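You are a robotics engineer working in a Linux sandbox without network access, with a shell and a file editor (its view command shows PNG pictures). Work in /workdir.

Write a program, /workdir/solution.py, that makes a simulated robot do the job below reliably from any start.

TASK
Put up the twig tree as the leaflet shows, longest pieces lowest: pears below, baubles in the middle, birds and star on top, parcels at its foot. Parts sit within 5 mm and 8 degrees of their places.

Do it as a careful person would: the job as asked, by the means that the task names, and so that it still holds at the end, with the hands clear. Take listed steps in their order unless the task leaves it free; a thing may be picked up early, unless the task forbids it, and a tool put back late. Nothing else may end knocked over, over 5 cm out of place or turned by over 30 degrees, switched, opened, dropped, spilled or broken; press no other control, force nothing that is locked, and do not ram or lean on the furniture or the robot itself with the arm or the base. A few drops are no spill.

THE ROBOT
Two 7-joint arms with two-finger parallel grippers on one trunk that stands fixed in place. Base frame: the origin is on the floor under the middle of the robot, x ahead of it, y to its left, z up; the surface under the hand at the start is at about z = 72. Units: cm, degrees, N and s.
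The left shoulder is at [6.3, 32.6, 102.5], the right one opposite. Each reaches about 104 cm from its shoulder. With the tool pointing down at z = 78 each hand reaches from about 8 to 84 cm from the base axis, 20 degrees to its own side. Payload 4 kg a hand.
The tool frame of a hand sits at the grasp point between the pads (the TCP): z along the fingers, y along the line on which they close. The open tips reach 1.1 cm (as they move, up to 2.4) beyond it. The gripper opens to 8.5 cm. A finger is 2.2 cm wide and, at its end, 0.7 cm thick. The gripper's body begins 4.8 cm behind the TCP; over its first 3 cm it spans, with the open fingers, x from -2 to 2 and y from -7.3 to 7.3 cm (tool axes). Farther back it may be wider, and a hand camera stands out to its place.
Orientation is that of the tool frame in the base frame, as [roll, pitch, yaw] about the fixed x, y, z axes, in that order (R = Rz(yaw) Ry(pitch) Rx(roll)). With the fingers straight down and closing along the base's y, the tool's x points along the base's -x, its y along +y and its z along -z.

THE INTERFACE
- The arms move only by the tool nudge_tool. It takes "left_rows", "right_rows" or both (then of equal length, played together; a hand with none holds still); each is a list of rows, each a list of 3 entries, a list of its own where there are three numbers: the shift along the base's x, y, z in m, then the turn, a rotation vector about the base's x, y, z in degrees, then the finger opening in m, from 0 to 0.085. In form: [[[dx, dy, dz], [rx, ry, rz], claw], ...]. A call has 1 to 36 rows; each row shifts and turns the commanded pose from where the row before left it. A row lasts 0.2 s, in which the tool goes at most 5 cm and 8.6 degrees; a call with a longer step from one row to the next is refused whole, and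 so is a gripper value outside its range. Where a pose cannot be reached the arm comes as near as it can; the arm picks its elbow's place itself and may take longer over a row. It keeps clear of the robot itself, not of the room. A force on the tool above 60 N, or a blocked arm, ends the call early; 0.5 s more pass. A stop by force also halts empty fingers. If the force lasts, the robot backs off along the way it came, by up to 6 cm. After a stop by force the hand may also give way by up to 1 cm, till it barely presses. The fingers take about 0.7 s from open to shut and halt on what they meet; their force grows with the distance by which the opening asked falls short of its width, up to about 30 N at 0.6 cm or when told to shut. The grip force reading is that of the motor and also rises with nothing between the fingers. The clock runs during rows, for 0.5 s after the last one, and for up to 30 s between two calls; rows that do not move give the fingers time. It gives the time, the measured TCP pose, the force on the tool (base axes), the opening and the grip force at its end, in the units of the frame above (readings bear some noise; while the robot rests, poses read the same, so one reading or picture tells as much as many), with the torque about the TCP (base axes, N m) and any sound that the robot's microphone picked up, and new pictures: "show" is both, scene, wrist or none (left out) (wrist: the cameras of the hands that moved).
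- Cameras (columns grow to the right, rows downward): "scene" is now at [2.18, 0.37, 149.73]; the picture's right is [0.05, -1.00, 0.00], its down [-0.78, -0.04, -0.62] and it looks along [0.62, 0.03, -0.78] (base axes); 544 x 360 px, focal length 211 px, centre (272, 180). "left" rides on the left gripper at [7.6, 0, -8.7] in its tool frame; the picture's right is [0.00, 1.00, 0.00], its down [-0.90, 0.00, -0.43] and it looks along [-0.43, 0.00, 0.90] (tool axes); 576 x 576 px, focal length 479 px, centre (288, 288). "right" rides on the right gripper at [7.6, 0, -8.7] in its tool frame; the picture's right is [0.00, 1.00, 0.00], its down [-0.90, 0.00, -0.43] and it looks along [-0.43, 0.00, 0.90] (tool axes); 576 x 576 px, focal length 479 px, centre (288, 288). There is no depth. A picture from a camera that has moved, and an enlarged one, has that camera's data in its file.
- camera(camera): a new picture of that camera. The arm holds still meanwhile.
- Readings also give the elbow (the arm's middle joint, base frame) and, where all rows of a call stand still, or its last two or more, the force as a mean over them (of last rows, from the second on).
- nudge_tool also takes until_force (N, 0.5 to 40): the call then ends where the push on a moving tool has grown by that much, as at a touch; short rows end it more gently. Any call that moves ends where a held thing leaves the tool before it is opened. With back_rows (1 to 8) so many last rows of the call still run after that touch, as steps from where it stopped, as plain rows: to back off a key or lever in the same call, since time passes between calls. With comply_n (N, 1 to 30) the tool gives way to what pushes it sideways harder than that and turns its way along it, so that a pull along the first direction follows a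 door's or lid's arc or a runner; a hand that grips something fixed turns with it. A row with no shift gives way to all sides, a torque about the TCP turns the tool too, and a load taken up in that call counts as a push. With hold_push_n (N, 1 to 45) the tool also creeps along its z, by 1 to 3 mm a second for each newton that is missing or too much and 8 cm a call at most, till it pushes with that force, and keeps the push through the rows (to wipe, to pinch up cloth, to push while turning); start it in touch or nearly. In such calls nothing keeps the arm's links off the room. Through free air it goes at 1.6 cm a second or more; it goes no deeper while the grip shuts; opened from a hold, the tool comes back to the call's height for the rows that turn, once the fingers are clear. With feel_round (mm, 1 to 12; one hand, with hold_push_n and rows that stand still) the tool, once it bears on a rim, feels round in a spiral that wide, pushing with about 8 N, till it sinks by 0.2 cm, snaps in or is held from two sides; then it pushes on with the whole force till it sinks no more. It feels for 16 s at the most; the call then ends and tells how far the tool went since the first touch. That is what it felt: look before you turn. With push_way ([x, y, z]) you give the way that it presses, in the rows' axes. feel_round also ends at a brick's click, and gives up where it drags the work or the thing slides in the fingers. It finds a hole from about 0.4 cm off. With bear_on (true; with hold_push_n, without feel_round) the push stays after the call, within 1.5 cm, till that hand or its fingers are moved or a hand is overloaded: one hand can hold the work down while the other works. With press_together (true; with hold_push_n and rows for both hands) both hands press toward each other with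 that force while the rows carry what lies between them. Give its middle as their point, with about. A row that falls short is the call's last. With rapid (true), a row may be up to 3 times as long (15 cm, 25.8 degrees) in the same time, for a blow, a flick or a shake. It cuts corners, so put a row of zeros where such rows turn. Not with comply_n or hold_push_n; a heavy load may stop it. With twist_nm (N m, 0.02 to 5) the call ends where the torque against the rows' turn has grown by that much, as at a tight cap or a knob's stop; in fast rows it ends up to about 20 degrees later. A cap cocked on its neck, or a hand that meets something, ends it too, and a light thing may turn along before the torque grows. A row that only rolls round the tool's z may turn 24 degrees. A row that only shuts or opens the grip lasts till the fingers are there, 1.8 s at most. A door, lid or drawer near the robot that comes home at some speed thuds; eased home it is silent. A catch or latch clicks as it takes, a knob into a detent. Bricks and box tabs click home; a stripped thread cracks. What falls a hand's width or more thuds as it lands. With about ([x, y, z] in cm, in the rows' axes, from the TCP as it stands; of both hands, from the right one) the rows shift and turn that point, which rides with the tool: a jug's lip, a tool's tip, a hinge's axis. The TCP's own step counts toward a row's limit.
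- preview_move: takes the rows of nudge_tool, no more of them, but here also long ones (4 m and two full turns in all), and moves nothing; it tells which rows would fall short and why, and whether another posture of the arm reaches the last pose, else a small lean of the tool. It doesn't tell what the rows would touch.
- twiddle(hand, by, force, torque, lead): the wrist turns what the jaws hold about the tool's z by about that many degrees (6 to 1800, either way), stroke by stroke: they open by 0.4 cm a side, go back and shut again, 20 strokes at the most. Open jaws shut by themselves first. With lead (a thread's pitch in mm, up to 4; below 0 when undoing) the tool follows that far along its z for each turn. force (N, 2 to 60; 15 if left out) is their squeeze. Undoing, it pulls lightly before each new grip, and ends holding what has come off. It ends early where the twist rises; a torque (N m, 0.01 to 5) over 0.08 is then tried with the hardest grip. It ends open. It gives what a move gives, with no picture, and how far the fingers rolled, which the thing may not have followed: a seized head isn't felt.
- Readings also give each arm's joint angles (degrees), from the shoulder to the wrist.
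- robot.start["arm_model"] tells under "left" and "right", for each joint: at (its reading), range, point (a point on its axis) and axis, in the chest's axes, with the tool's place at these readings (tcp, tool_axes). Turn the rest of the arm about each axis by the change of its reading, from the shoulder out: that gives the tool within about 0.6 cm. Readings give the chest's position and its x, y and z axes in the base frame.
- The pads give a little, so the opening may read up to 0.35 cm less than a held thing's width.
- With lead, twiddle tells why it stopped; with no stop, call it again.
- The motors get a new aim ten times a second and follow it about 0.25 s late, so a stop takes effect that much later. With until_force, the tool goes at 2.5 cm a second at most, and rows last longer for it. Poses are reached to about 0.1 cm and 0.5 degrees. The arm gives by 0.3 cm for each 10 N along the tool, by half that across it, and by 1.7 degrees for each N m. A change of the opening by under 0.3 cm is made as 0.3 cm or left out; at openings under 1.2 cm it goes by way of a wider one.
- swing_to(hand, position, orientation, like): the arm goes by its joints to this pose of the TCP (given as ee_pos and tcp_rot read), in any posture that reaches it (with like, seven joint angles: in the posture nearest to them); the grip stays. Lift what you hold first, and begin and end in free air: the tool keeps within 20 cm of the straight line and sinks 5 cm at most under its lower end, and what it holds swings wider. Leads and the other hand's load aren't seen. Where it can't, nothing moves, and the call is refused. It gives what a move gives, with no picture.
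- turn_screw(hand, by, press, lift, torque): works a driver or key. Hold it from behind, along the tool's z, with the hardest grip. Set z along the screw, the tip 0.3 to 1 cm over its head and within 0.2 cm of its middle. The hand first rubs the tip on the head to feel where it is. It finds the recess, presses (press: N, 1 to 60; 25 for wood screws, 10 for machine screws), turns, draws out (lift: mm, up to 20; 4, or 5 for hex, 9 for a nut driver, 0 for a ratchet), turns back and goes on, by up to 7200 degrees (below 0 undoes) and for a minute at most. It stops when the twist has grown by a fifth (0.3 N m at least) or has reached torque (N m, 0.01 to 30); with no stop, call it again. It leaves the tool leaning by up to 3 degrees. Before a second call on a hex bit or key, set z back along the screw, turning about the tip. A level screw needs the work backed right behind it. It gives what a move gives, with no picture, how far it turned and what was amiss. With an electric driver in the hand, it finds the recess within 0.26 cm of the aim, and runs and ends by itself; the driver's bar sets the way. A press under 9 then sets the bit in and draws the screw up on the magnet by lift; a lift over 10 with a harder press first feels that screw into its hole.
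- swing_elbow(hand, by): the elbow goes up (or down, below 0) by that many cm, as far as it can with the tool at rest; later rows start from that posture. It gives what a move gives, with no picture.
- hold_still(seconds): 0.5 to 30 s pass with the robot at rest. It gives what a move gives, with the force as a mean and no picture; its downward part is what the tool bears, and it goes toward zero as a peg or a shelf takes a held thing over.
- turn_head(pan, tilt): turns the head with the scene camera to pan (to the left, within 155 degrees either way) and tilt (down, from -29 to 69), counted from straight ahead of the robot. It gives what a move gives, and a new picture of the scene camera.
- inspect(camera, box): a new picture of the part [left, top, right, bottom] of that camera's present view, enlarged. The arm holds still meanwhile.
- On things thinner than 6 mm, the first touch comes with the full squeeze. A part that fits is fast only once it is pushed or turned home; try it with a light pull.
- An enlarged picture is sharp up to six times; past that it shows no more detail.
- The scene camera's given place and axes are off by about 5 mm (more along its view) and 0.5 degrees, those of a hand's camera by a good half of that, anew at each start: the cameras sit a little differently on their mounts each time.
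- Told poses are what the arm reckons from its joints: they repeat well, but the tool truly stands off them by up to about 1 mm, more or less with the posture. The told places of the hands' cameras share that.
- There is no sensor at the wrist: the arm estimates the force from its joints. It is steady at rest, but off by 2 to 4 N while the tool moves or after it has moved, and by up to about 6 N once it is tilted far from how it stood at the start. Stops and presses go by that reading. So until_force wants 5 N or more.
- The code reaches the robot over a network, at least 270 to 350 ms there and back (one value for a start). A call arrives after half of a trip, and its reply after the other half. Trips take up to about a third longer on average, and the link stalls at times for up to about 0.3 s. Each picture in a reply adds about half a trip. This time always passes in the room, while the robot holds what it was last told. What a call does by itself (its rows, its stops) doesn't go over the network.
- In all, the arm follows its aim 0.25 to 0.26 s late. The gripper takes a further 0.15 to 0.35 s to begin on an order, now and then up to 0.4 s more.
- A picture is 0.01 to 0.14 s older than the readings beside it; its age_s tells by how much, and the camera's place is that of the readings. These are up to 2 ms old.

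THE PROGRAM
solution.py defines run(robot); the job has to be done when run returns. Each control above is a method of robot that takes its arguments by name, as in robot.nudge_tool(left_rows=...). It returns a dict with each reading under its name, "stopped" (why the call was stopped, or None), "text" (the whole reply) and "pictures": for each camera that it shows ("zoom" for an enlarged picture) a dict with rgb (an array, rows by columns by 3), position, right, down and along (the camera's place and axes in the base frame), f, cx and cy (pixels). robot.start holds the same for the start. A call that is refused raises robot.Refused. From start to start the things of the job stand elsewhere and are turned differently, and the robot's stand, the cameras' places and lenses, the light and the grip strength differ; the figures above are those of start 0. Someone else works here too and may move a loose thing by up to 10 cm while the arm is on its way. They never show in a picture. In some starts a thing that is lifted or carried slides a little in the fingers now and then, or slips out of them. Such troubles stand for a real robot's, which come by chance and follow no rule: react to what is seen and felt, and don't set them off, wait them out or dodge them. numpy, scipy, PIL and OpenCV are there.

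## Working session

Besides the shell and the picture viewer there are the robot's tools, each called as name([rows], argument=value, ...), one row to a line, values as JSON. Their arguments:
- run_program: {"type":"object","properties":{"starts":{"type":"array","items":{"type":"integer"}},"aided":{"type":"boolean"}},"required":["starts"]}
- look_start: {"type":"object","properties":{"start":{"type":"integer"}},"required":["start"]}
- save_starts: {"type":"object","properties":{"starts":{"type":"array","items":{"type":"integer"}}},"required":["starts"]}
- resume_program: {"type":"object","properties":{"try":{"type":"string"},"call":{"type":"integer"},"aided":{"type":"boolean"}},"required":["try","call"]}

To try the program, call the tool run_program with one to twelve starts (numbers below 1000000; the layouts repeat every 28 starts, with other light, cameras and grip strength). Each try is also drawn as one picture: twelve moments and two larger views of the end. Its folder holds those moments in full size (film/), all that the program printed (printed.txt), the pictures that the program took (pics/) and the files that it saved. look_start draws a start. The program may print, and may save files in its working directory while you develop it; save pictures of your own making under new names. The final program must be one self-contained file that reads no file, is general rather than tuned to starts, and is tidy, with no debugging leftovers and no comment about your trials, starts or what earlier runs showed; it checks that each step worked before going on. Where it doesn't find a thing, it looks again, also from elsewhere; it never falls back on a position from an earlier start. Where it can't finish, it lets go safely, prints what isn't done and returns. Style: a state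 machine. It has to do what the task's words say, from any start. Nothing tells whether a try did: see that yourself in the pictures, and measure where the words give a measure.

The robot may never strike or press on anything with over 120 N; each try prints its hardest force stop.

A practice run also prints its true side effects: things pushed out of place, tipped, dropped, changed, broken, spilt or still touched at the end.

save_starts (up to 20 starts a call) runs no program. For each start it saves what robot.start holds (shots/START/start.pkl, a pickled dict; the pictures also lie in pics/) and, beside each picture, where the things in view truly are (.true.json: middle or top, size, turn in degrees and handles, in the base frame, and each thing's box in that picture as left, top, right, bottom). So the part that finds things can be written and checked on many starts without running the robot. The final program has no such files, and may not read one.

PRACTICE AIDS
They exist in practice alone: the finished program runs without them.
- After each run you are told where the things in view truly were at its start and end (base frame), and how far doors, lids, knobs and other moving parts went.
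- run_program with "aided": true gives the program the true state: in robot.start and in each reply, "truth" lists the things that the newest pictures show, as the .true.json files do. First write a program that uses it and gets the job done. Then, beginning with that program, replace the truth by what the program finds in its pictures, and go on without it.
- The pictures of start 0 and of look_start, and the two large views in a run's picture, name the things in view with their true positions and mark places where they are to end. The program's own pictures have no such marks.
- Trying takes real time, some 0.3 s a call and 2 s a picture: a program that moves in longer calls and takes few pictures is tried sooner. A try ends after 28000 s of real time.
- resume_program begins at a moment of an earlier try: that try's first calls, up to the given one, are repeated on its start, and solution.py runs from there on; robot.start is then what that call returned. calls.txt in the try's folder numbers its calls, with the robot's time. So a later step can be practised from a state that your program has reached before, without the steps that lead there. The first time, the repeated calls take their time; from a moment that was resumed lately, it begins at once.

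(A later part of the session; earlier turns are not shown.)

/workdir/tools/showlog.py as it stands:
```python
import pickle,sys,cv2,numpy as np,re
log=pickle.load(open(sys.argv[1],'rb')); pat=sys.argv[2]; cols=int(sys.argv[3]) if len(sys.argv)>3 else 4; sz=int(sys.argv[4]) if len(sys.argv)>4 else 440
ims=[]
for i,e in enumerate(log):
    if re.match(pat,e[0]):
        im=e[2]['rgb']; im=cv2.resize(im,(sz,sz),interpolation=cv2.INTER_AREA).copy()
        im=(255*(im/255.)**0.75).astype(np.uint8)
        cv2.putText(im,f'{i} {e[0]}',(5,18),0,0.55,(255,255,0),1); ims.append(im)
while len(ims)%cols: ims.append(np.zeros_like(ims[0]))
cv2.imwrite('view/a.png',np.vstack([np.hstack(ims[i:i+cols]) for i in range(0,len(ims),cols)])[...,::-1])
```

run_program(starts=[0], aided=true)

```text
start 0: the program ran to its end; ended at 175 s after 73 calls; force stops 0; side effects: none; picture: runs/008_start0/film.png
truly, at the start (base frame, cm): tree base middle [64.8, 12.7, 74.6], turned -92.0 degrees; tiny parcel middle [53.6, -21.6, 73.2], turned 170.0 degrees; tiny parcel middle [48.6, -27.9, 73.2], turned -141.0 degrees; tiny parcel middle [48.5, -0.5, 73.2], turned -41.0 degrees; long trunk piece middle [72.3, 2.7, 73.0], turned 25.0 degrees; long branch middle [57.8, 28.0, 73.1], turned -173.0 degrees; tree pear middle [68.6, -17.8, 73.9], turned 125.0 degrees; long branch middle [70.7, 53.4, 73.1], turned 63.0 degrees; tree pear middle [69.5, -23.4, 73.9], turned -37.0 degrees; medium trunk piece middle [58.8, -5.7, 75.9], turned -86.0 degrees; medium branch middle [46.1, 14.8, 72.9], turned -110.0 degrees; tree bauble middle [85.5, -16.5, 73.2], turned -118.0 degrees; medium branch middle [83.6, 37.6, 73.3], turned -156.0 degrees; tree bauble middle [74.8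, -17.3, 73.2], turned 82.0 degrees; short trunk piece middle [66.1, -5.1, 75.2], turned -86.0 degrees; short branch middle [67.4, 27.8, 73.1], turned -58.0 degrees
truly, at the end (base frame, cm): tree base middle [35.9, 2.9, 74.6], turned -43.0 degrees; tiny parcel middle [53.6, -21.6, 73.2], turned 170.0 degrees; tiny parcel middle [48.6, -27.9, 73.2], turned -141.0 degrees; tiny parcel middle [48.5, -0.5, 73.2], turned -41.0 degrees; long trunk piece middle [72.3, 2.7, 73.0], turned 25.0 degrees; long branch middle [57.8, 28.0, 73.1], turned -173.0 degrees; tree pear middle [68.6, -17.8, 73.9], turned 125.0 degrees; long branch middle [70.7, 53.4, 73.1], turned 63.0 degrees; tree pear middle [69.5, -23.4, 73.9], turned -37.0 degrees; medium trunk piece middle [58.8, -5.7, 75.9], turned -86.0 degrees; medium branch middle [46.1, 14.8, 72.9], turned -110.0 degrees; medium branch middle [83.6, 37.6, 73.3], turned -156.0 degrees; short branch middle [67.4, 27.8, 73.1], turned -58.0 degrees; tree bird middle [60.5, -17.3, 73.4], turned 26.0 degrees; short branch middle [77.2, 20.3, 73.1], turned -65.0 degrees; tree bird middle [66.1, -29.0, 73.4], turned -8.0 degrees
short left [64.8 12.7 83.4] 4.931460229992741 4.614623189549485 stopped in row 6 (left hand): the arm was blocked; the commanded pose is now the measured one
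```

```bash
cd /workdir; d=$(ls -d runs/* | tail -1); cat $d/out.txt; python3 tools/showlog.py $d/log.pkl 'star_[012]|leaf|hh' 4 460
```

```text
star 4.18
base 5.18 [-1.4, -1.6, 2.5]
lifted [0.9, -2.0, -16.8]
hands 45 6 0.02 None [0.7, -3.4, 2.1]
hands 45 4.5 0.05 None [0.0, -3.1, 3.7]
hands 45 3.5 0.14 None [0.0, -2.0, 4.9]
every row is in reach
hands 60 6 0.1 None [-0.6, -3.0, 3.6]
hands 60 4.5 0.09 None [-0.7, -3.8, 3.9]
hands 60 3.5 0.12 None [-1.0, -0.9, 3.6]
every row is in reach
hands 80 6 0.04 None [-0.6, -4.3, 2.5]
hands 80 4.5 0.03 None [-0.2, -4.1, 2.8]
hands 80 3.5 0.09 None [-1.4, -4.0, 3.6]
every row is in reach
tree base [16.4, 16.4, 5.2] [35.9, 2.9, 74.6] -43.0
tiny parcel [2.4, 2.4, 2.4] [48.5, -0.5, 73.2] -41.0
long trunk piece [5.9, 2.0, 8.0] [72.3, 2.7, 73.0] 25.0
long branch [9.3, 3.2, 6.2] [70.7, 53.4, 73.1] 63.0
medium trunk piece [5.9, 2.0, 6.6] [58.8, -5.7, 75.9] -86.0
medium branch [7.4, 3.2, 6.2] [46.1, 14.8, 72.9] -110.0
tree bauble [2.6, 2.6, 2.3] [74.8, -17.3, 73.2] 82.0
short trunk piece [5.9, 2.0, 5.2] [66.1, -5.2, 75.2] -86.0
short branch [5.5, 3.2, 6.2] [67.4, 27.8, 73.1] -58.0
tree star [4.2, 1.8, 9.0] [38.9, -35.1, 96.2] -90.0
trunk holder [6.0, 27.0, 2.2] [69.8, -4.9, 73.1] -86.0
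twig tree leaflet [42.0, 19.3, 26.5] [94.6, 10.0, 85.3] -90.0
tree pear [2.8, 2.8, 3.8] [69.5, -23.4, 73.9] -37.0
tree bird [3.8, 2.1, 2.8] [60.5, -17.3, 73.4] 26.0
```

View /workdir/view/a.png

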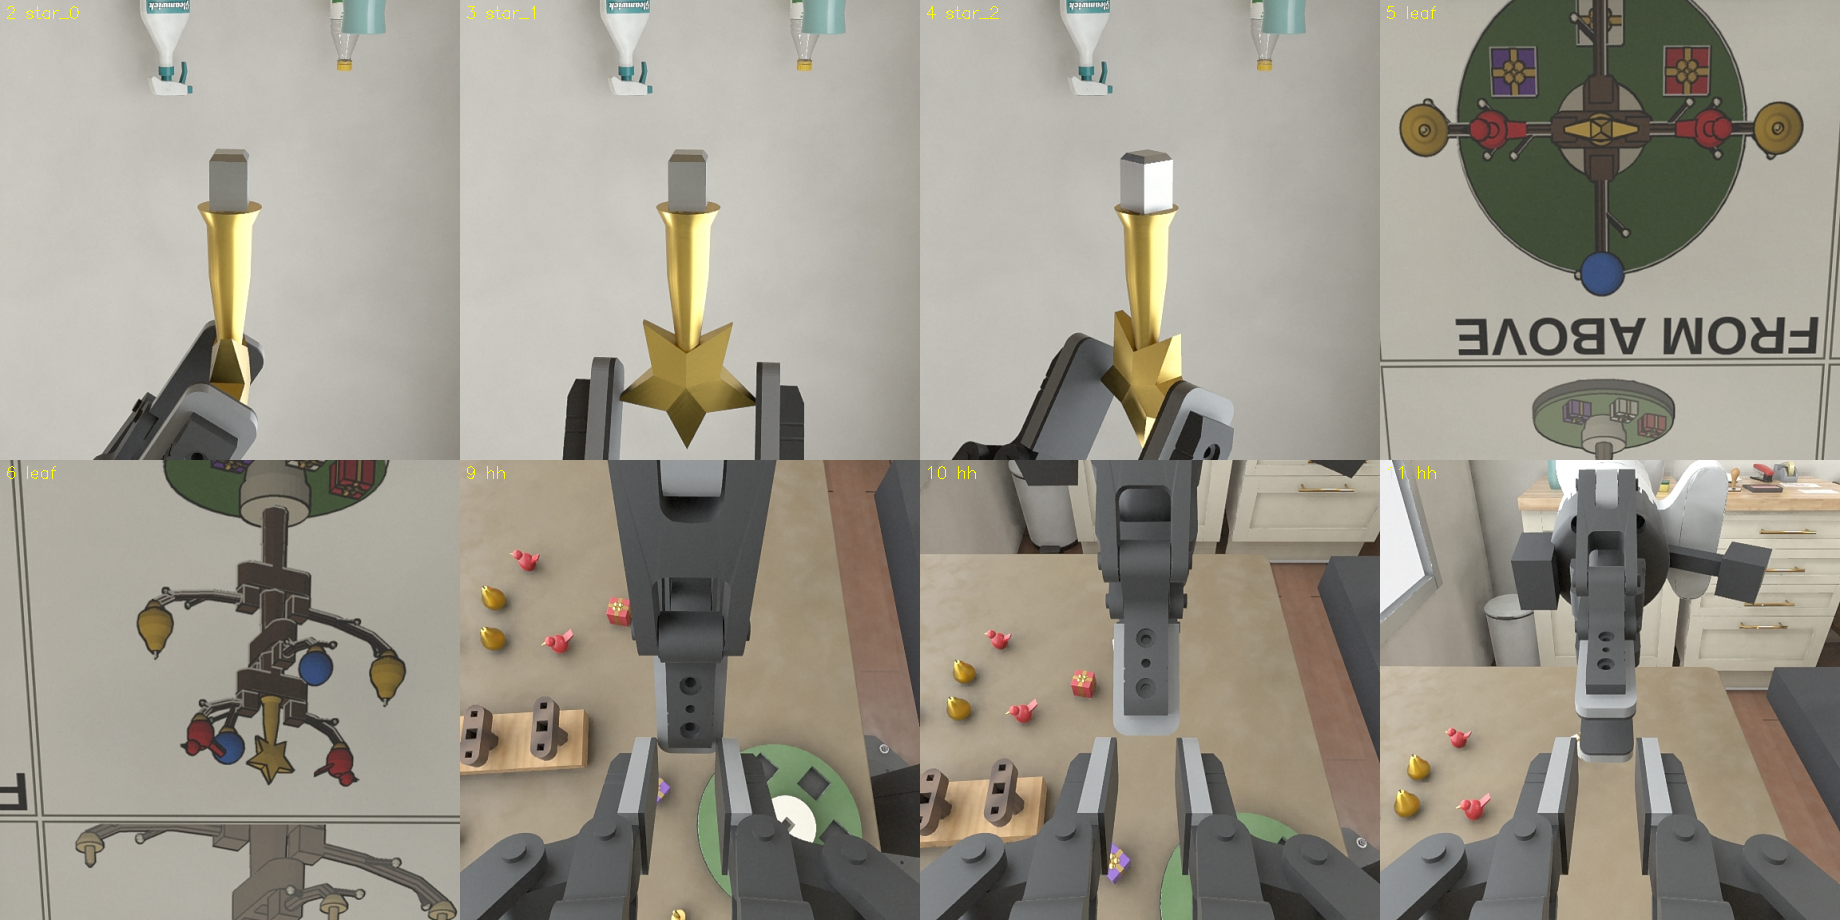

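```bash
cd /workdir; ls; ls src tools exp runs; cat src/a_geom.py
```

```text
exp
pics
runs
shots
solution.py
src
start0
tools
view
exp:
e1.py
e2.py
e3.py
e4.py
lib0.py

runs:
003_start1
004_start0
005_start0
006_start0
006_start12
006_start2
006_start24
007_start0
008_start0

src:
a_geom.py
c_fit.py

tools:
common.py
dls.py
fitbase.py
fitbase2.py
fitbr.py
fitbr2.py
fitrest.py
mont.py
shapefit.py
showlog.py
stats.py
tri1.py
import enum
import itertools

import cv2
import numpy as np
from scipy.spatial import ConvexHull, cKDTree
from scipy.spatial.transform import Rotation

cv2.setNumThreads(1)

# ---------------------------------------------------------------------------
# Geometry. Lengths are in cm, angles in degrees; a pose is a 4 x 4 matrix.
# ---------------------------------------------------------------------------

EX, EY, EZ = np.eye(3)


def unit(v):
    v = np.asarray(v, float)
    return v / np.maximum(np.linalg.norm(v, axis=-1, keepdims=True), 1e-12)


def turn(rotvec):
    """Rotation matrix of a rotation vector in degrees."""
    return cv2.Rodrigues(np.radians(np.asarray(rotvec, float)))[0]


def turn_vector(rot):
    return Rotation.from_matrix(rot).as_rotvec(degrees=True)


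def angle(a, b):
    """Angle between two directions."""
    return float(np.degrees(np.arccos(np.clip(unit(a) @ unit(b), -1, 1))))


def pose(at=(0, 0, 0), rot=None):
    t = np.eye(4)
    t[:3, 3] = at
    if rot is not None:
        t[:3, :3] = rot
    return t


def yawed(yaw, at=(0, 0, 0)):
    return pose(at, turn(EZ * yaw))


def inv(t):
    return pose(-t[:3, :3].T @ t[:3, 3], t[:3, :3].T)


def apply(t, points):
    return np.asarray(points, float) @ t[:3, :3].T + t[:3, 3]


def shifted(t, by):
    return pose(t[:3, 3] + by, t[:3, :3])


def frame(z, y):
    """Rotation with this z axis and a y axis as near to y as can be."""
    z = unit(z)
    x = unit(np.cross(y, z))
    return np.column_stack([x, np.cross(z, x), z])


def gap(a, b):
    """Distance and angle between two poses."""
    cos = (np.trace(a[:3, :3].T @ b[:3, :3]) - 1) / 2
    return float(np.linalg.norm(a[:3, 3] - b[:3, 3])), float(np.degrees(np.arccos(np.clip(cos, -1, 1))))


def yaw_of(t):
    return float(np.degrees(np.arctan2(t[1, 0], t[0, 0])))


def wrap(degrees):
    return (degrees + 180.0) % 360.0 - 180.0


def bearing(azimuth, elevation=0.0):
    a, e = np.radians([azimuth, elevation])
    return np.array([np.cos(a) * np.cos(e), np.sin(a) * np.cos(e), np.sin(e)])


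def directions(count):
    """Unit vectors spread evenly over the sphere."""
    k = np.arange(count) + 0.5
    z = 1 - 2 * k / count
    a = k * np.pi * (3 - np.sqrt(5))
    return np.column_stack([np.sqrt(1 - z * z) * np.cos(a), np.sqrt(1 - z * z) * np.sin(a), z])


def ring(radius, z, count=24, x=0.0):
    a = np.arange(count) * 2 * np.pi / count
    return np.column_stack([x + radius * np.cos(a), radius * np.sin(a), np.full(count, z)])


def square(half, z, x=0.0, y=0.0):
    return np.array([[x - half, y - half, z], [x + half, y - half, z],
                     [x + half, y + half, z], [x - half, y + half, z]])


def box(low, high, rounding=0.0):
    low, high = np.add(low, rounding), np.subtract(high, rounding)
    corners = np.array(list(itertools.product(*zip(low, high))))
    if not rounding:
        return corners
    signs = np.array(list(itertools.product((-1, 1), repeat=3)))
    octant = unit([p for p in itertools.product((0, 1), repeat=3) if any(p)])
    return (corners[:, None] + rounding * signs[:, None] * octant).reshape(-1, 3)


def ball(centre, radius, count=80):
    return np.add(centre, radius * directions(count))


def rod(a, b, radius_a, radius_b, count=12):
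    rot = frame(np.subtract(b, a), (0.0, 1.0, 0.001))
    return np.vstack([a + ring(radius_a, 0, count) @ rot.T, b + ring(radius_b, 0, count) @ rot.T])


def lathe(profile, count=24, x=0.0):
    """Points of a body turned about z from (radius, z) pairs."""
    return np.vstack([ring(r, z, count, x) for r, z in profile])


def rim(loop, normal=EZ):
    """The sides of a closed loop, as marks on a face with this normal."""
    return [(a, b, normal) for a, b in zip(loop, np.roll(loop, -1, axis=0))]


class Shape:
    """A rigid thing: convex solids, each (points, paint), and marks, each (end, end, face normal)."""

    def __init__(self, solids, marks=(), blind=()):
        self.solids = [np.asarray(points, float) for points, _ in solids]
        self.paints = np.array([paint for _, paint in solids])
        self.marks = np.array(marks, float).reshape(-1, 3, 3)
        self.blind = set(blind)
        self.points = np.vstack(self.solids)
        self.centre = (self.points.min(0) + self.points.max(0)) / 2
        self.radius = np.linalg.norm(self.points - self.centre, axis=1).max()
        planes = [self._planes(points) for points in self.solids]
        self.first_plane = np.cumsum([0] + [len(p) for p in planes])[:-1]
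        self.planes = np.vstack(planes).astype(np.float32)
        self._skins = {}

    @staticmethod
    def _planes(points):
        planes = np.unique(ConvexHull(points).equations.round(3), axis=0)
        if len(planes) > 48:
            normals = np.vstack([directions(42), np.eye(3), -np.eye(3)])
            planes = np.column_stack([normals, -(points @ normals.T).max(0)])
        return planes

    def heights(self, points):
        """How far each point lies outside each solid (below 0: inside)."""
        over = np.asarray(points, np.float32) @ self.planes[:, :3].T + self.planes[:, 3]
        return np.maximum.reduceat(over, self.first_plane, axis=1)

    def crossings(self, eye, points):
        """Where the sight lines (0 at the eye, 1 at the points) enter each solid; inf where they miss it."""
        height = self.planes[:, :3] @ eye.astype(np.float32) + self.planes[:, 3]
        rate = (points - eye).astype(np.float32) @ self.planes[:, :3].T
        rate[np.abs(rate) < 1e-9] = 1e-9
        t = -height / rate
        enter = np.maximum.reduceat(np.where(rate < 0, t, np.float32(0)), self.first_plane, axis=1)
        leave = np.minimum.reduceat(np.where(rate > 0, t, np.float32(1e9)), self.first_plane, axis=1)
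        return np.where(enter < leave, enter, np.inf)

    def skin(self, spacing):
        """Points spread over the outer surface, about this far apart."""
        if spacing not in self._skins:
            cloud = []
            for points in self.solids:
                for a, b, c in points[ConvexHull(points).simplices]:
                    sides = np.linalg.norm([b - c, c - a, a - b], axis=1)
                    a, b, c = np.array([a, b, c])[np.argsort(sides)]
                    along = np.linspace(0, 1, int(sides.max() / spacing * 2) + 2)[:, None, None]
                    across = np.linspace(0, 1, int(sides.min() / spacing * 2) + 2)[None, :, None]
                    cloud.append((a + along * (b - a + across * (c - b))).reshape(-1, 3))
            cloud = np.vstack(cloud)
            cloud = cloud[np.unique(np.floor(cloud / spacing).astype(int), axis=0, return_index=True)[1]]
            self._skins[spacing] = cloud[self.heights(cloud).min(1) > -0.05]
        return self._skins[spacing]
```

```bash
cd /workdir; cat src/c_fit.py; cat tools/common.py; cat tools/shapefit.py
```

```text
# ---------------------------------------------------------------------------
# Pictures, and fitting shapes to the edges in them.
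# ---------------------------------------------------------------------------

CONTRAST = np.array([[0.3, 0.45, 0.25], [2.2, -2.2, 0.0], [0.0, 1.6, -1.6]], np.float32)


class View:
    """A picture with its camera. `masks` lists (shape, pose) of what stands in front of the scene."""

    def __init__(self, picture, correction=None, hand=None, masks=()):
        self.rgb = np.ascontiguousarray(picture["rgb"], np.uint8)
        told = pose(picture["position"], frame(picture["along"], picture["down"]))
        self.told = told
        self.pose = told if correction is None else told @ correction
        self.f = float(picture["f"])
        self.centre = np.array([picture["cx"] - 0.5, picture["cy"] - 0.5])
        self.size = np.array(self.rgb.shape[1::-1])
        self.hand = hand
        self.masks = list(masks)
        self._levels = {}

    @property
    def eye(self):
        return self.pose[:3, 3]

    def local(self, points):
        return (points - self.eye) @ self.pose[:3, :3]

    def project(self, points):
        p = self.local(np.asarray(points, float))
        return self.centre + self.f * p[..., :2] / np.maximum(p[..., 2:], 0.1)

    def inside(self, pixels, border=2):
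        return ((pixels >= border) & (pixels < self.size - 1 - border)).all(-1)

    def ray(self, pixels):
        flat = (np.asarray(pixels, float) - self.centre) / self.f
        return unit(np.concatenate([flat, np.ones_like(flat[..., :1])], -1) @ self.pose[:3, :3].T)

    def on_level(self, pixels, z):
        ray = self.ray(pixels)
        return self.eye + ray * (z - self.eye[2]) / np.minimum(ray[..., 2:], -1e-3)

    def scale(self, point):
        """Pixels per cm at this point."""
        return self.f / max(self.local(point)[2], 1.0)

    def level(self, k):
        """The picture, halved k times, in channels that stress changes of hue."""
        if k not in self._levels:
            if k == 0:
                rooted = np.sqrt(self.rgb.astype(np.float32) * np.float32(1 / 255) + np.float32(0.02))
                self._levels[0] = cv2.GaussianBlur(cv2.transform(rooted, CONTRAST), (0, 0), 0.7)
            else:
                self._levels[k] = cv2.pyrDown(self.level(k - 1))
        return self._levels[k]

    def hidden(self, points, others=()):
        """Which points are covered by the masks or by these other (shape, pose)."""
        covered = np.zeros(len(points), bool)
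        for shape, place in self.masks + list(others):
            back = inv(place)
            eye, local = apply(back, self.eye), apply(back, points)
            sight = unit(local - eye)
            near = np.linalg.norm(np.cross(sight, shape.centre - eye), axis=1) < shape.radius
            if near.any():
                covered[near] |= shape.crossings(eye, local[near]).min(1) < 0.997
        return covered


class Outline:
    """Points on the edges of a shape that a view can see, with their normals in the picture."""

    def __init__(self, shape, place, view, spacing, others=()):
        ends, owners = [], []
        for k, points in enumerate(shape.solids):
            if k not in shape.blind:
                pixels = view.project(apply(place, points)).astype(np.float32)
                loop = points[cv2.convexHull(pixels, returnPoints=False)[:, 0]]
                ends.append(np.stack([loop, np.roll(loop, -1, axis=0)], 1))
                owners.append(np.full(len(loop), k))
        eye = apply(inv(place), view.eye)
        facing = (unit(eye - shape.marks[:, 0]) * shape.marks[:, 2]).sum(1) > 0.15
        ends = np.vstack(ends + [shape.marks[facing, :2]])
        owners = np.concatenate(owners + [np.full(facing.sum(), -1)])
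        pixels = view.project(apply(place, ends))
        sides = pixels[:, 1] - pixels[:, 0]
        lengths = np.linalg.norm(sides, axis=1) / np.where(owners < 0, 0.7 * spacing, spacing)
        run = np.cumsum(lengths)
        stops = np.arange(0.5, run[-1], max(1.0, run[-1] / 3000))
        side = np.searchsorted(run, stops)
        share = 1 - (run[side] - stops) / lengths[side]
        points = ends[side, 0] + share[:, None] * (ends[side, 1] - ends[side, 0])
        normals = unit(sides[side])[:, ::-1] * [1, -1]
        owners = owners[side]
        world = apply(place, points)
        keep = view.inside(view.project(world), 4) & (view.local(world)[:, 2] > 1)
        points, normals, owners, world = points[keep], normals[keep], owners[keep], world[keep]
        if len(points):
            entry = shape.crossings(eye, points)
            entry[np.flatnonzero(owners >= 0), owners[owners >= 0]] = np.inf
            sunk = (1 - entry) * np.linalg.norm(points - eye, axis=1)[:, None]
            alike = (shape.paints[owners][:, None] == shape.paints) & (owners >= 0)[:, None]
            keep = ~((sunk > 0.08) | (alike & (sunk > -0.5))).any(1) & ~view.hidden(world, others)
            points, normals, owners = points[keep], normals[keep], owners[keep]
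        self.points, self.normals, self.owners = points, normals, owners


def find_edges(view, pixels, normals, reach):
    """The three strongest edges within `reach` pixels along each normal: offsets and strengths (0 to 1)."""
    k = int(np.clip(np.log2(max(reach, 1) / 6), 0, 4))
    step = 2.0 ** k
    half = int(np.ceil(reach / step)) + 2
    line = pixels[:, None] / step + np.arange(-half, half + 1)[:, None] * normals[:, None]
    sideways = 1.5 * normals[:, None, ::-1] * [1, -1]
    profile = sum(cv2.remap(view.level(k), (line + s * sideways).astype(np.float32), None, cv2.INTER_LINEAR,
                            borderMode=cv2.BORDER_REPLICATE) for s in (-1, 0, 1)) / 3
    slope = np.linalg.norm(profile[:, 2:] - profile[:, :-2], axis=2)
    before, here, after = slope[:, :-2], slope[:, 1:-1], slope[:, 2:]
    peaks = np.where((here >= before) & (here > after), here, 0)
    offsets = np.arange(2 - half, half - 1) + 0.5 * (before - after) / np.minimum(before - 2 * here + after, -1e-9)
    best = np.argsort(-peaks, axis=1)[:, :3]
    peaks = np.take_along_axis(peaks, best, 1) ** 2
    offsets = np.where(peaks > 0, np.take_along_axis(offsets, best, 1), 0)
    return offsets * step, peaks / (peaks + 0.035 ** 2)


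class Body:
    """A shape with a pose to be fitted. `slack` gives how far it may lie from its first pose:
    cm along, then degrees about, the `axes` (those of the base frame if left out)."""

    def __init__(self, shape, place, slack=(2, 2, 2, 30, 30, 30), axes=None, pivot=None):
        self.shape, self.pose, self.first = shape, place.copy(), place.copy()
        self.pivot = shape.centre if pivot is None else np.asarray(pivot, float)
        axes = np.kron(np.eye(2), np.eye(3) if axes is None else axes)
        self.prior = axes @ np.diag(np.r_[slack[:3], np.radians(slack[3:])] ** -2.0) @ axes.T
        self.score, self.scores, self.spread = 0.0, [], np.full(6, np.inf)

    def drift(self):
        return np.r_[apply(self.pose, self.pivot) - apply(self.first, self.pivot),
                     cv2.Rodrigues(self.pose[:3, :3] @ self.first[:3, :3].T)[0][:, 0]]

    def move(self, step):
        rot, centre = cv2.Rodrigues(step[3:].copy())[0], apply(self.pose, self.pivot)
        self.pose = pose(centre + step[:3] - rot @ centre, rot) @ self.pose


def fit(bodies, views, reaches=(0.5, 0.25, 0.12, 0.06), others=(), loose=(), count=120):
    """Moves the bodies till their outlines lie on the pictures' edges, searching `reaches` cm wide in turn.

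    `loose` lists (views, slack): groups of views whose camera may shift and turn by so much, together.
    Returns the correction found for each group. Each body gets a score: the share of its outline confirmed.
    """
    size = 6 * (len(bodies) + len(loose))
    group = {id(view): k for k, (members, _) in enumerate(loose) for view in members}
    corrections = [np.eye(4) for _ in loose]
    for reach in reaches:
        sights = []
        for b, body in enumerate(bodies):
            rest = [(other.shape, other.pose) for other in bodies if other is not body] + list(others)
            for view in views:
                scale = view.scale(apply(body.pose, body.shape.centre))
                spacing = np.clip(scale * body.shape.radius * 7 / count, 2.0, 14.0)
                outline = Outline(body.shape, body.pose, view, spacing, rest)
                if len(outline.points) > 3:
                    pixels = view.project(apply(body.pose, outline.points))
                    width = max(reach * scale, 2.5)
                    offsets, strengths = find_edges(view, pixels, outline.normals, width)
                    found = (pixels * outline.normals).sum(1)[:, None] + offsets
                    sights.append((b, view, outline, found, strengths, width, scale))
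        for narrowing in (0.8, 0.55, 0.4, 0.3):
            normal, pull = np.zeros((size, size)), np.zeros(size)
            for b, view, outline, found, strengths, width, scale in sights:
                body, rot = bodies[b], view.pose[:3, :3]
                world = apply(body.pose, outline.points)
                local = view.local(world)
                flat = local[:, :2] / local[:, 2:]
                misses = found - ((view.centre + view.f * flat) * outline.normals).sum(1)[:, None]
                trust = strengths / (1 + (misses / (width * narrowing)) ** 2) ** 2
                pick = np.arange(len(world)), trust.argmax(1)
                weight = trust[pick] / (width * 0.6) ** 2
                slope = np.column_stack([outline.normals, -(flat * outline.normals).sum(1)]) * view.f / local[:, 2:]
                rows = np.zeros((len(world), size))
                rows[:, 6 * b:6 * b + 3] = slope @ rot.T
                rows[:, 6 * b + 3:6 * b + 6] = np.cross(world - apply(body.pose, body.pivot), slope @ rot.T)
                if id(view) in group:
                    c = 6 * (len(bodies) + group[id(view)])
                    rows[:, c:c + 6] = -np.hstack([slope, np.cross(local, slope)])
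                normal += rows.T @ (rows * weight[:, None])
                pull += rows.T @ (weight * misses[pick])
            priors = [(body.prior, body.drift()) for body in bodies]
            priors += [(np.diag(np.r_[slack[:3], np.radians(slack[3:])] ** -2.0),
                        np.r_[t[:3, 3], cv2.Rodrigues(t[:3, :3])[0][:, 0]])
                       for (_, slack), t in zip(loose, corrections)]
            for k, (prior, drift) in enumerate(priors):
                normal[6 * k:6 * k + 6, 6 * k:6 * k + 6] += prior
                pull[6 * k:6 * k + 6] -= prior @ drift
            steps = np.linalg.solve(normal, pull).reshape(-1, 6)
            for body, step in zip(bodies, steps):
                body.move(step)
            for k, step in enumerate(steps[len(bodies):]):
                change = pose(step[:3], cv2.Rodrigues(step[3:].copy())[0])
                corrections[k] = corrections[k] @ change
                for view in loose[k][0]:
                    view.pose = view.pose @ change
    spreads = np.sqrt(np.diag(np.linalg.inv(normal))).reshape(-1, 6)
    for b, body in enumerate(bodies):
        hits = {}
        for _, view, outline, found, strengths, width, scale in (s for s in sights if s[0] == b):
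            misses = found - (view.project(apply(body.pose, outline.points)) * outline.normals).sum(1)[:, None]
            hits[id(view)] = (strengths * (np.abs(misses) < max(1.2, 0.035 * scale))).max(1)
        body.scores = [float(hits[id(v)].mean()) if id(v) in hits else None for v in views]
        body.seen = [len(hits.get(id(v), ())) for v in views]
        body.score = float(np.concatenate(list(hits.values())).mean()) if hits else 0.0
        body.spread = spreads[b]
    return corrections


import pickle,json,sys,time,glob,os
os.environ.setdefault('OPENBLAS_NUM_THREADS','1')
for _f in sorted(glob.glob('/workdir/src/[a-z]_*.py')):
    exec(compile(open(_f).read(),_f,'exec'))
np.set_printoptions(precision=3,suppress=True,linewidth=170)
def draw(view,items,sz=None,gamma=0.75,spacing=3,others=()):
    im=(255*(view.rgb/255.)**gamma).astype(np.uint8); k=1
    if sz: k=sz/im.shape[0]; im=cv2.resize(im,None,fx=k,fy=k,interpolation=cv2.INTER_AREA if k<1 else cv2.INTER_CUBIC)
    cols=[(0,255,255),(255,0,255),(0,255,0),(255,0,0)]
    for i,(sh,T) in enumerate(items):
        o=Outline(sh,T,view,spacing/k,[x for j,x in enumerate(items) if j!=i]+list(others))
        for p in ((view.project(apply(T,o.points))+0.5)*k-0.5).round().astype(int):
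            if 0<=p[0]<im.shape[1] and 0<=p[1]<im.shape[0]: im[p[1],p[0]]=cols[i%4]
    return im
def sheet(ims,cols=4,name='a',labels=None):
    ims=[i.copy() for i in ims]
    if labels:
        for im,l in zip(ims,labels): cv2.putText(im,str(l),(4,14),0,0.45,(255,255,0),1)
    H=max(i.shape[0] for i in ims); W=max(i.shape[1] for i in ims)
    ims=[np.pad(i,((0,H-i.shape[0]),(0,W-i.shape[1]),(0,0))) for i in ims]
    while len(ims)%cols: ims.append(np.zeros_like(ims[0]))
    cv2.imwrite(f'/workdir/view/{name}.png',np.vstack([np.hstack(ims[i:i+cols]) for i in range(0,len(ims),cols)])[...,::-1])
def triang(views,pix):
    A=np.zeros((3,3));b=np.zeros(3)
    for v,p in zip(views,pix):
        r=v.ray(p); M=np.eye(3)-np.outer(r,r); A+=M; b+=M@v.eye
    X=np.linalg.solve(A,b); return X,[float(np.linalg.norm(np.cross(v.ray(p),X-v.eye)).round(3)) for v,p in zip(views,pix)]
from scipy.optimize import least_squares
def pv(x): return pose(x[:3],cv2.Rodrigues(np.array(x[3:6],float))[0])
def shapefit(build,par,free,obs,poses,mounts,reaches=(0.4,0.2,0.1,0.06,0.05),pslack=None,mslack=(.3,.3,.3,.5,.5,.5),vslack=None,verbose=True):
    """build(par,key)->(solids,marks,blind); obs: list of (view,key,posekey,mountkey); poses: dict; mounts: dict"""
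    par=dict(par); pk=list(poses); mk=list(mounts); P0=dict(poses); M0=dict(mounts); nf=len(free)
    nv=len(obs) if vslack is not None else 0
    x=np.r_[[par[k] for k in free],np.zeros(6*(len(pk)+len(mk)+nv))]; x0=x.copy()
    def unpack(x):
        p=dict(par); p.update(zip(free,x[:nf])); D=x[nf:].reshape(-1,6)
        return p,{k:P0[k]@pv(D[i]) for i,k in enumerate(pk)},{k:M0[k]@pv(D[len(pk)+i]) for i,k in enumerate(mk)},[pv(d) for d in D[len(pk)+len(mk):]]
    sl=lambda s:np.r_[s[:3],np.radians(s[3:])]
    sig=np.concatenate([np.full(nf,0.3)]+[sl((pslack or {}).get(k,(3,3,3,40,40,40))) for k in pk]+[sl(mslack)]*len(mk)+([sl(vslack)]*nv if nv else []))
    for reach in reaches:
        p,PP,MM,VV=unpack(x); S={k:Shape(*build(p,k)) for k in {o[1] for o in obs}}; data=[]
        for i,(v,k,a,m) in enumerate(obs):
            v.pose=v.told@MM[m]@(VV[i] if nv else np.eye(4)); sh=S[k]; T=PP[a]; o=Outline(sh,T,v,5)
            px=v.project(apply(T,o.points)); sc=v.scale(apply(T,sh.centre)); w=max(reach*sc,2.5); off,st=find_edges(v,px,o.normals,w)
            tr=st/(1+(off/(w*0.6))**2)**2; j=np.arange(len(px)),tr.argmax(1); keep=tr[j]>0.15
            pts=o.points[keep]; own=o.owners[keep]; n=o.normals[keep]; tgt=((px*o.normals).sum(1)+off[j])[keep]
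            allv=np.vstack([sh.points,sh.marks[:,:2].reshape(-1,3)]); first=np.cumsum([0]+[len(s) for s in sh.solids])
            I=np.zeros((len(pts),2),int); lam=np.zeros(len(pts))
            for s in set(own):
                if s>=0:
                    idx=first[s]+cv2.convexHull(v.project(apply(T,sh.solids[s])).astype(np.float32),returnPoints=False)[:,0]; E=np.column_stack([idx,np.roll(idx,-1)])
                else: E=first[-1]+np.arange(2*len(sh.marks)).reshape(-1,2)
                A,B=allv[E[:,0]],allv[E[:,1]]; q=pts[own==s][:,None]
                l=np.clip(((q-A)*(B-A)).sum(2)/np.maximum(((B-A)**2).sum(1),1e-12),0,1); d=np.linalg.norm(A+l[...,None]*(B-A)-q,axis=2); e=d.argmin(1)
                I[own==s]=E[e]; lam[own==s]=l[np.arange(len(e)),e]
            data.append((I,lam[:,None],n,tgt,np.sqrt(st[j][keep])/w*3,sc))
        def res(x,raw=False):
            p,PP,MM,VV=unpack(x); A={}
            for k in S:
                b=build(p,k); A[k]=np.vstack([np.asarray(s[0],float) for s in b[0]]+[np.array(b[1],float).reshape(-1,3,3)[:,:2].reshape(-1,3)])
            out=[]
            for i,((v,k,a,m),(I,lam,n,tgt,w,sc)) in enumerate(zip(obs,data)):
                v.pose=v.told@MM[m]@(VV[i] if nv else np.eye(4)); r=(v.project(apply(PP[a],A[k][I[:,0]]*(1-lam)+A[k][I[:,1]]*lam))*n).sum(1)-tgt
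                out.append(r/sc if raw else r*w)
            return out if raw else np.concatenate(out)
        for it in range(4):
            r=res(x); J=np.column_stack([(res(x+1e-5*e)-r)/1e-5 for e in np.eye(len(x))]) if it%2==0 else J
            W=1/(1+r**2)**2; H=J.T@(J*W[:,None])+np.diag(sig**-2.); x=x-np.linalg.solve(H,J.T@(W*r)+(x-x0)/sig**2)
    R=res(x,True); p,PP,MM,VV=unpack(x)
    if verbose:
        sd=np.sqrt(np.diag(np.linalg.inv(H)))
        print('med|res| mm',[round(10*float(np.median(np.abs(r))),2) for r in R]); print(', '.join(f'{k}={p[k]:.3f}'+('?' if sd[i]>0.03 else '') for i,k in enumerate(free)))
    return p,PP,MM,VV
def show(T): return np.r_[T[:3,3],turn_vector(T[:3,:3])]
```

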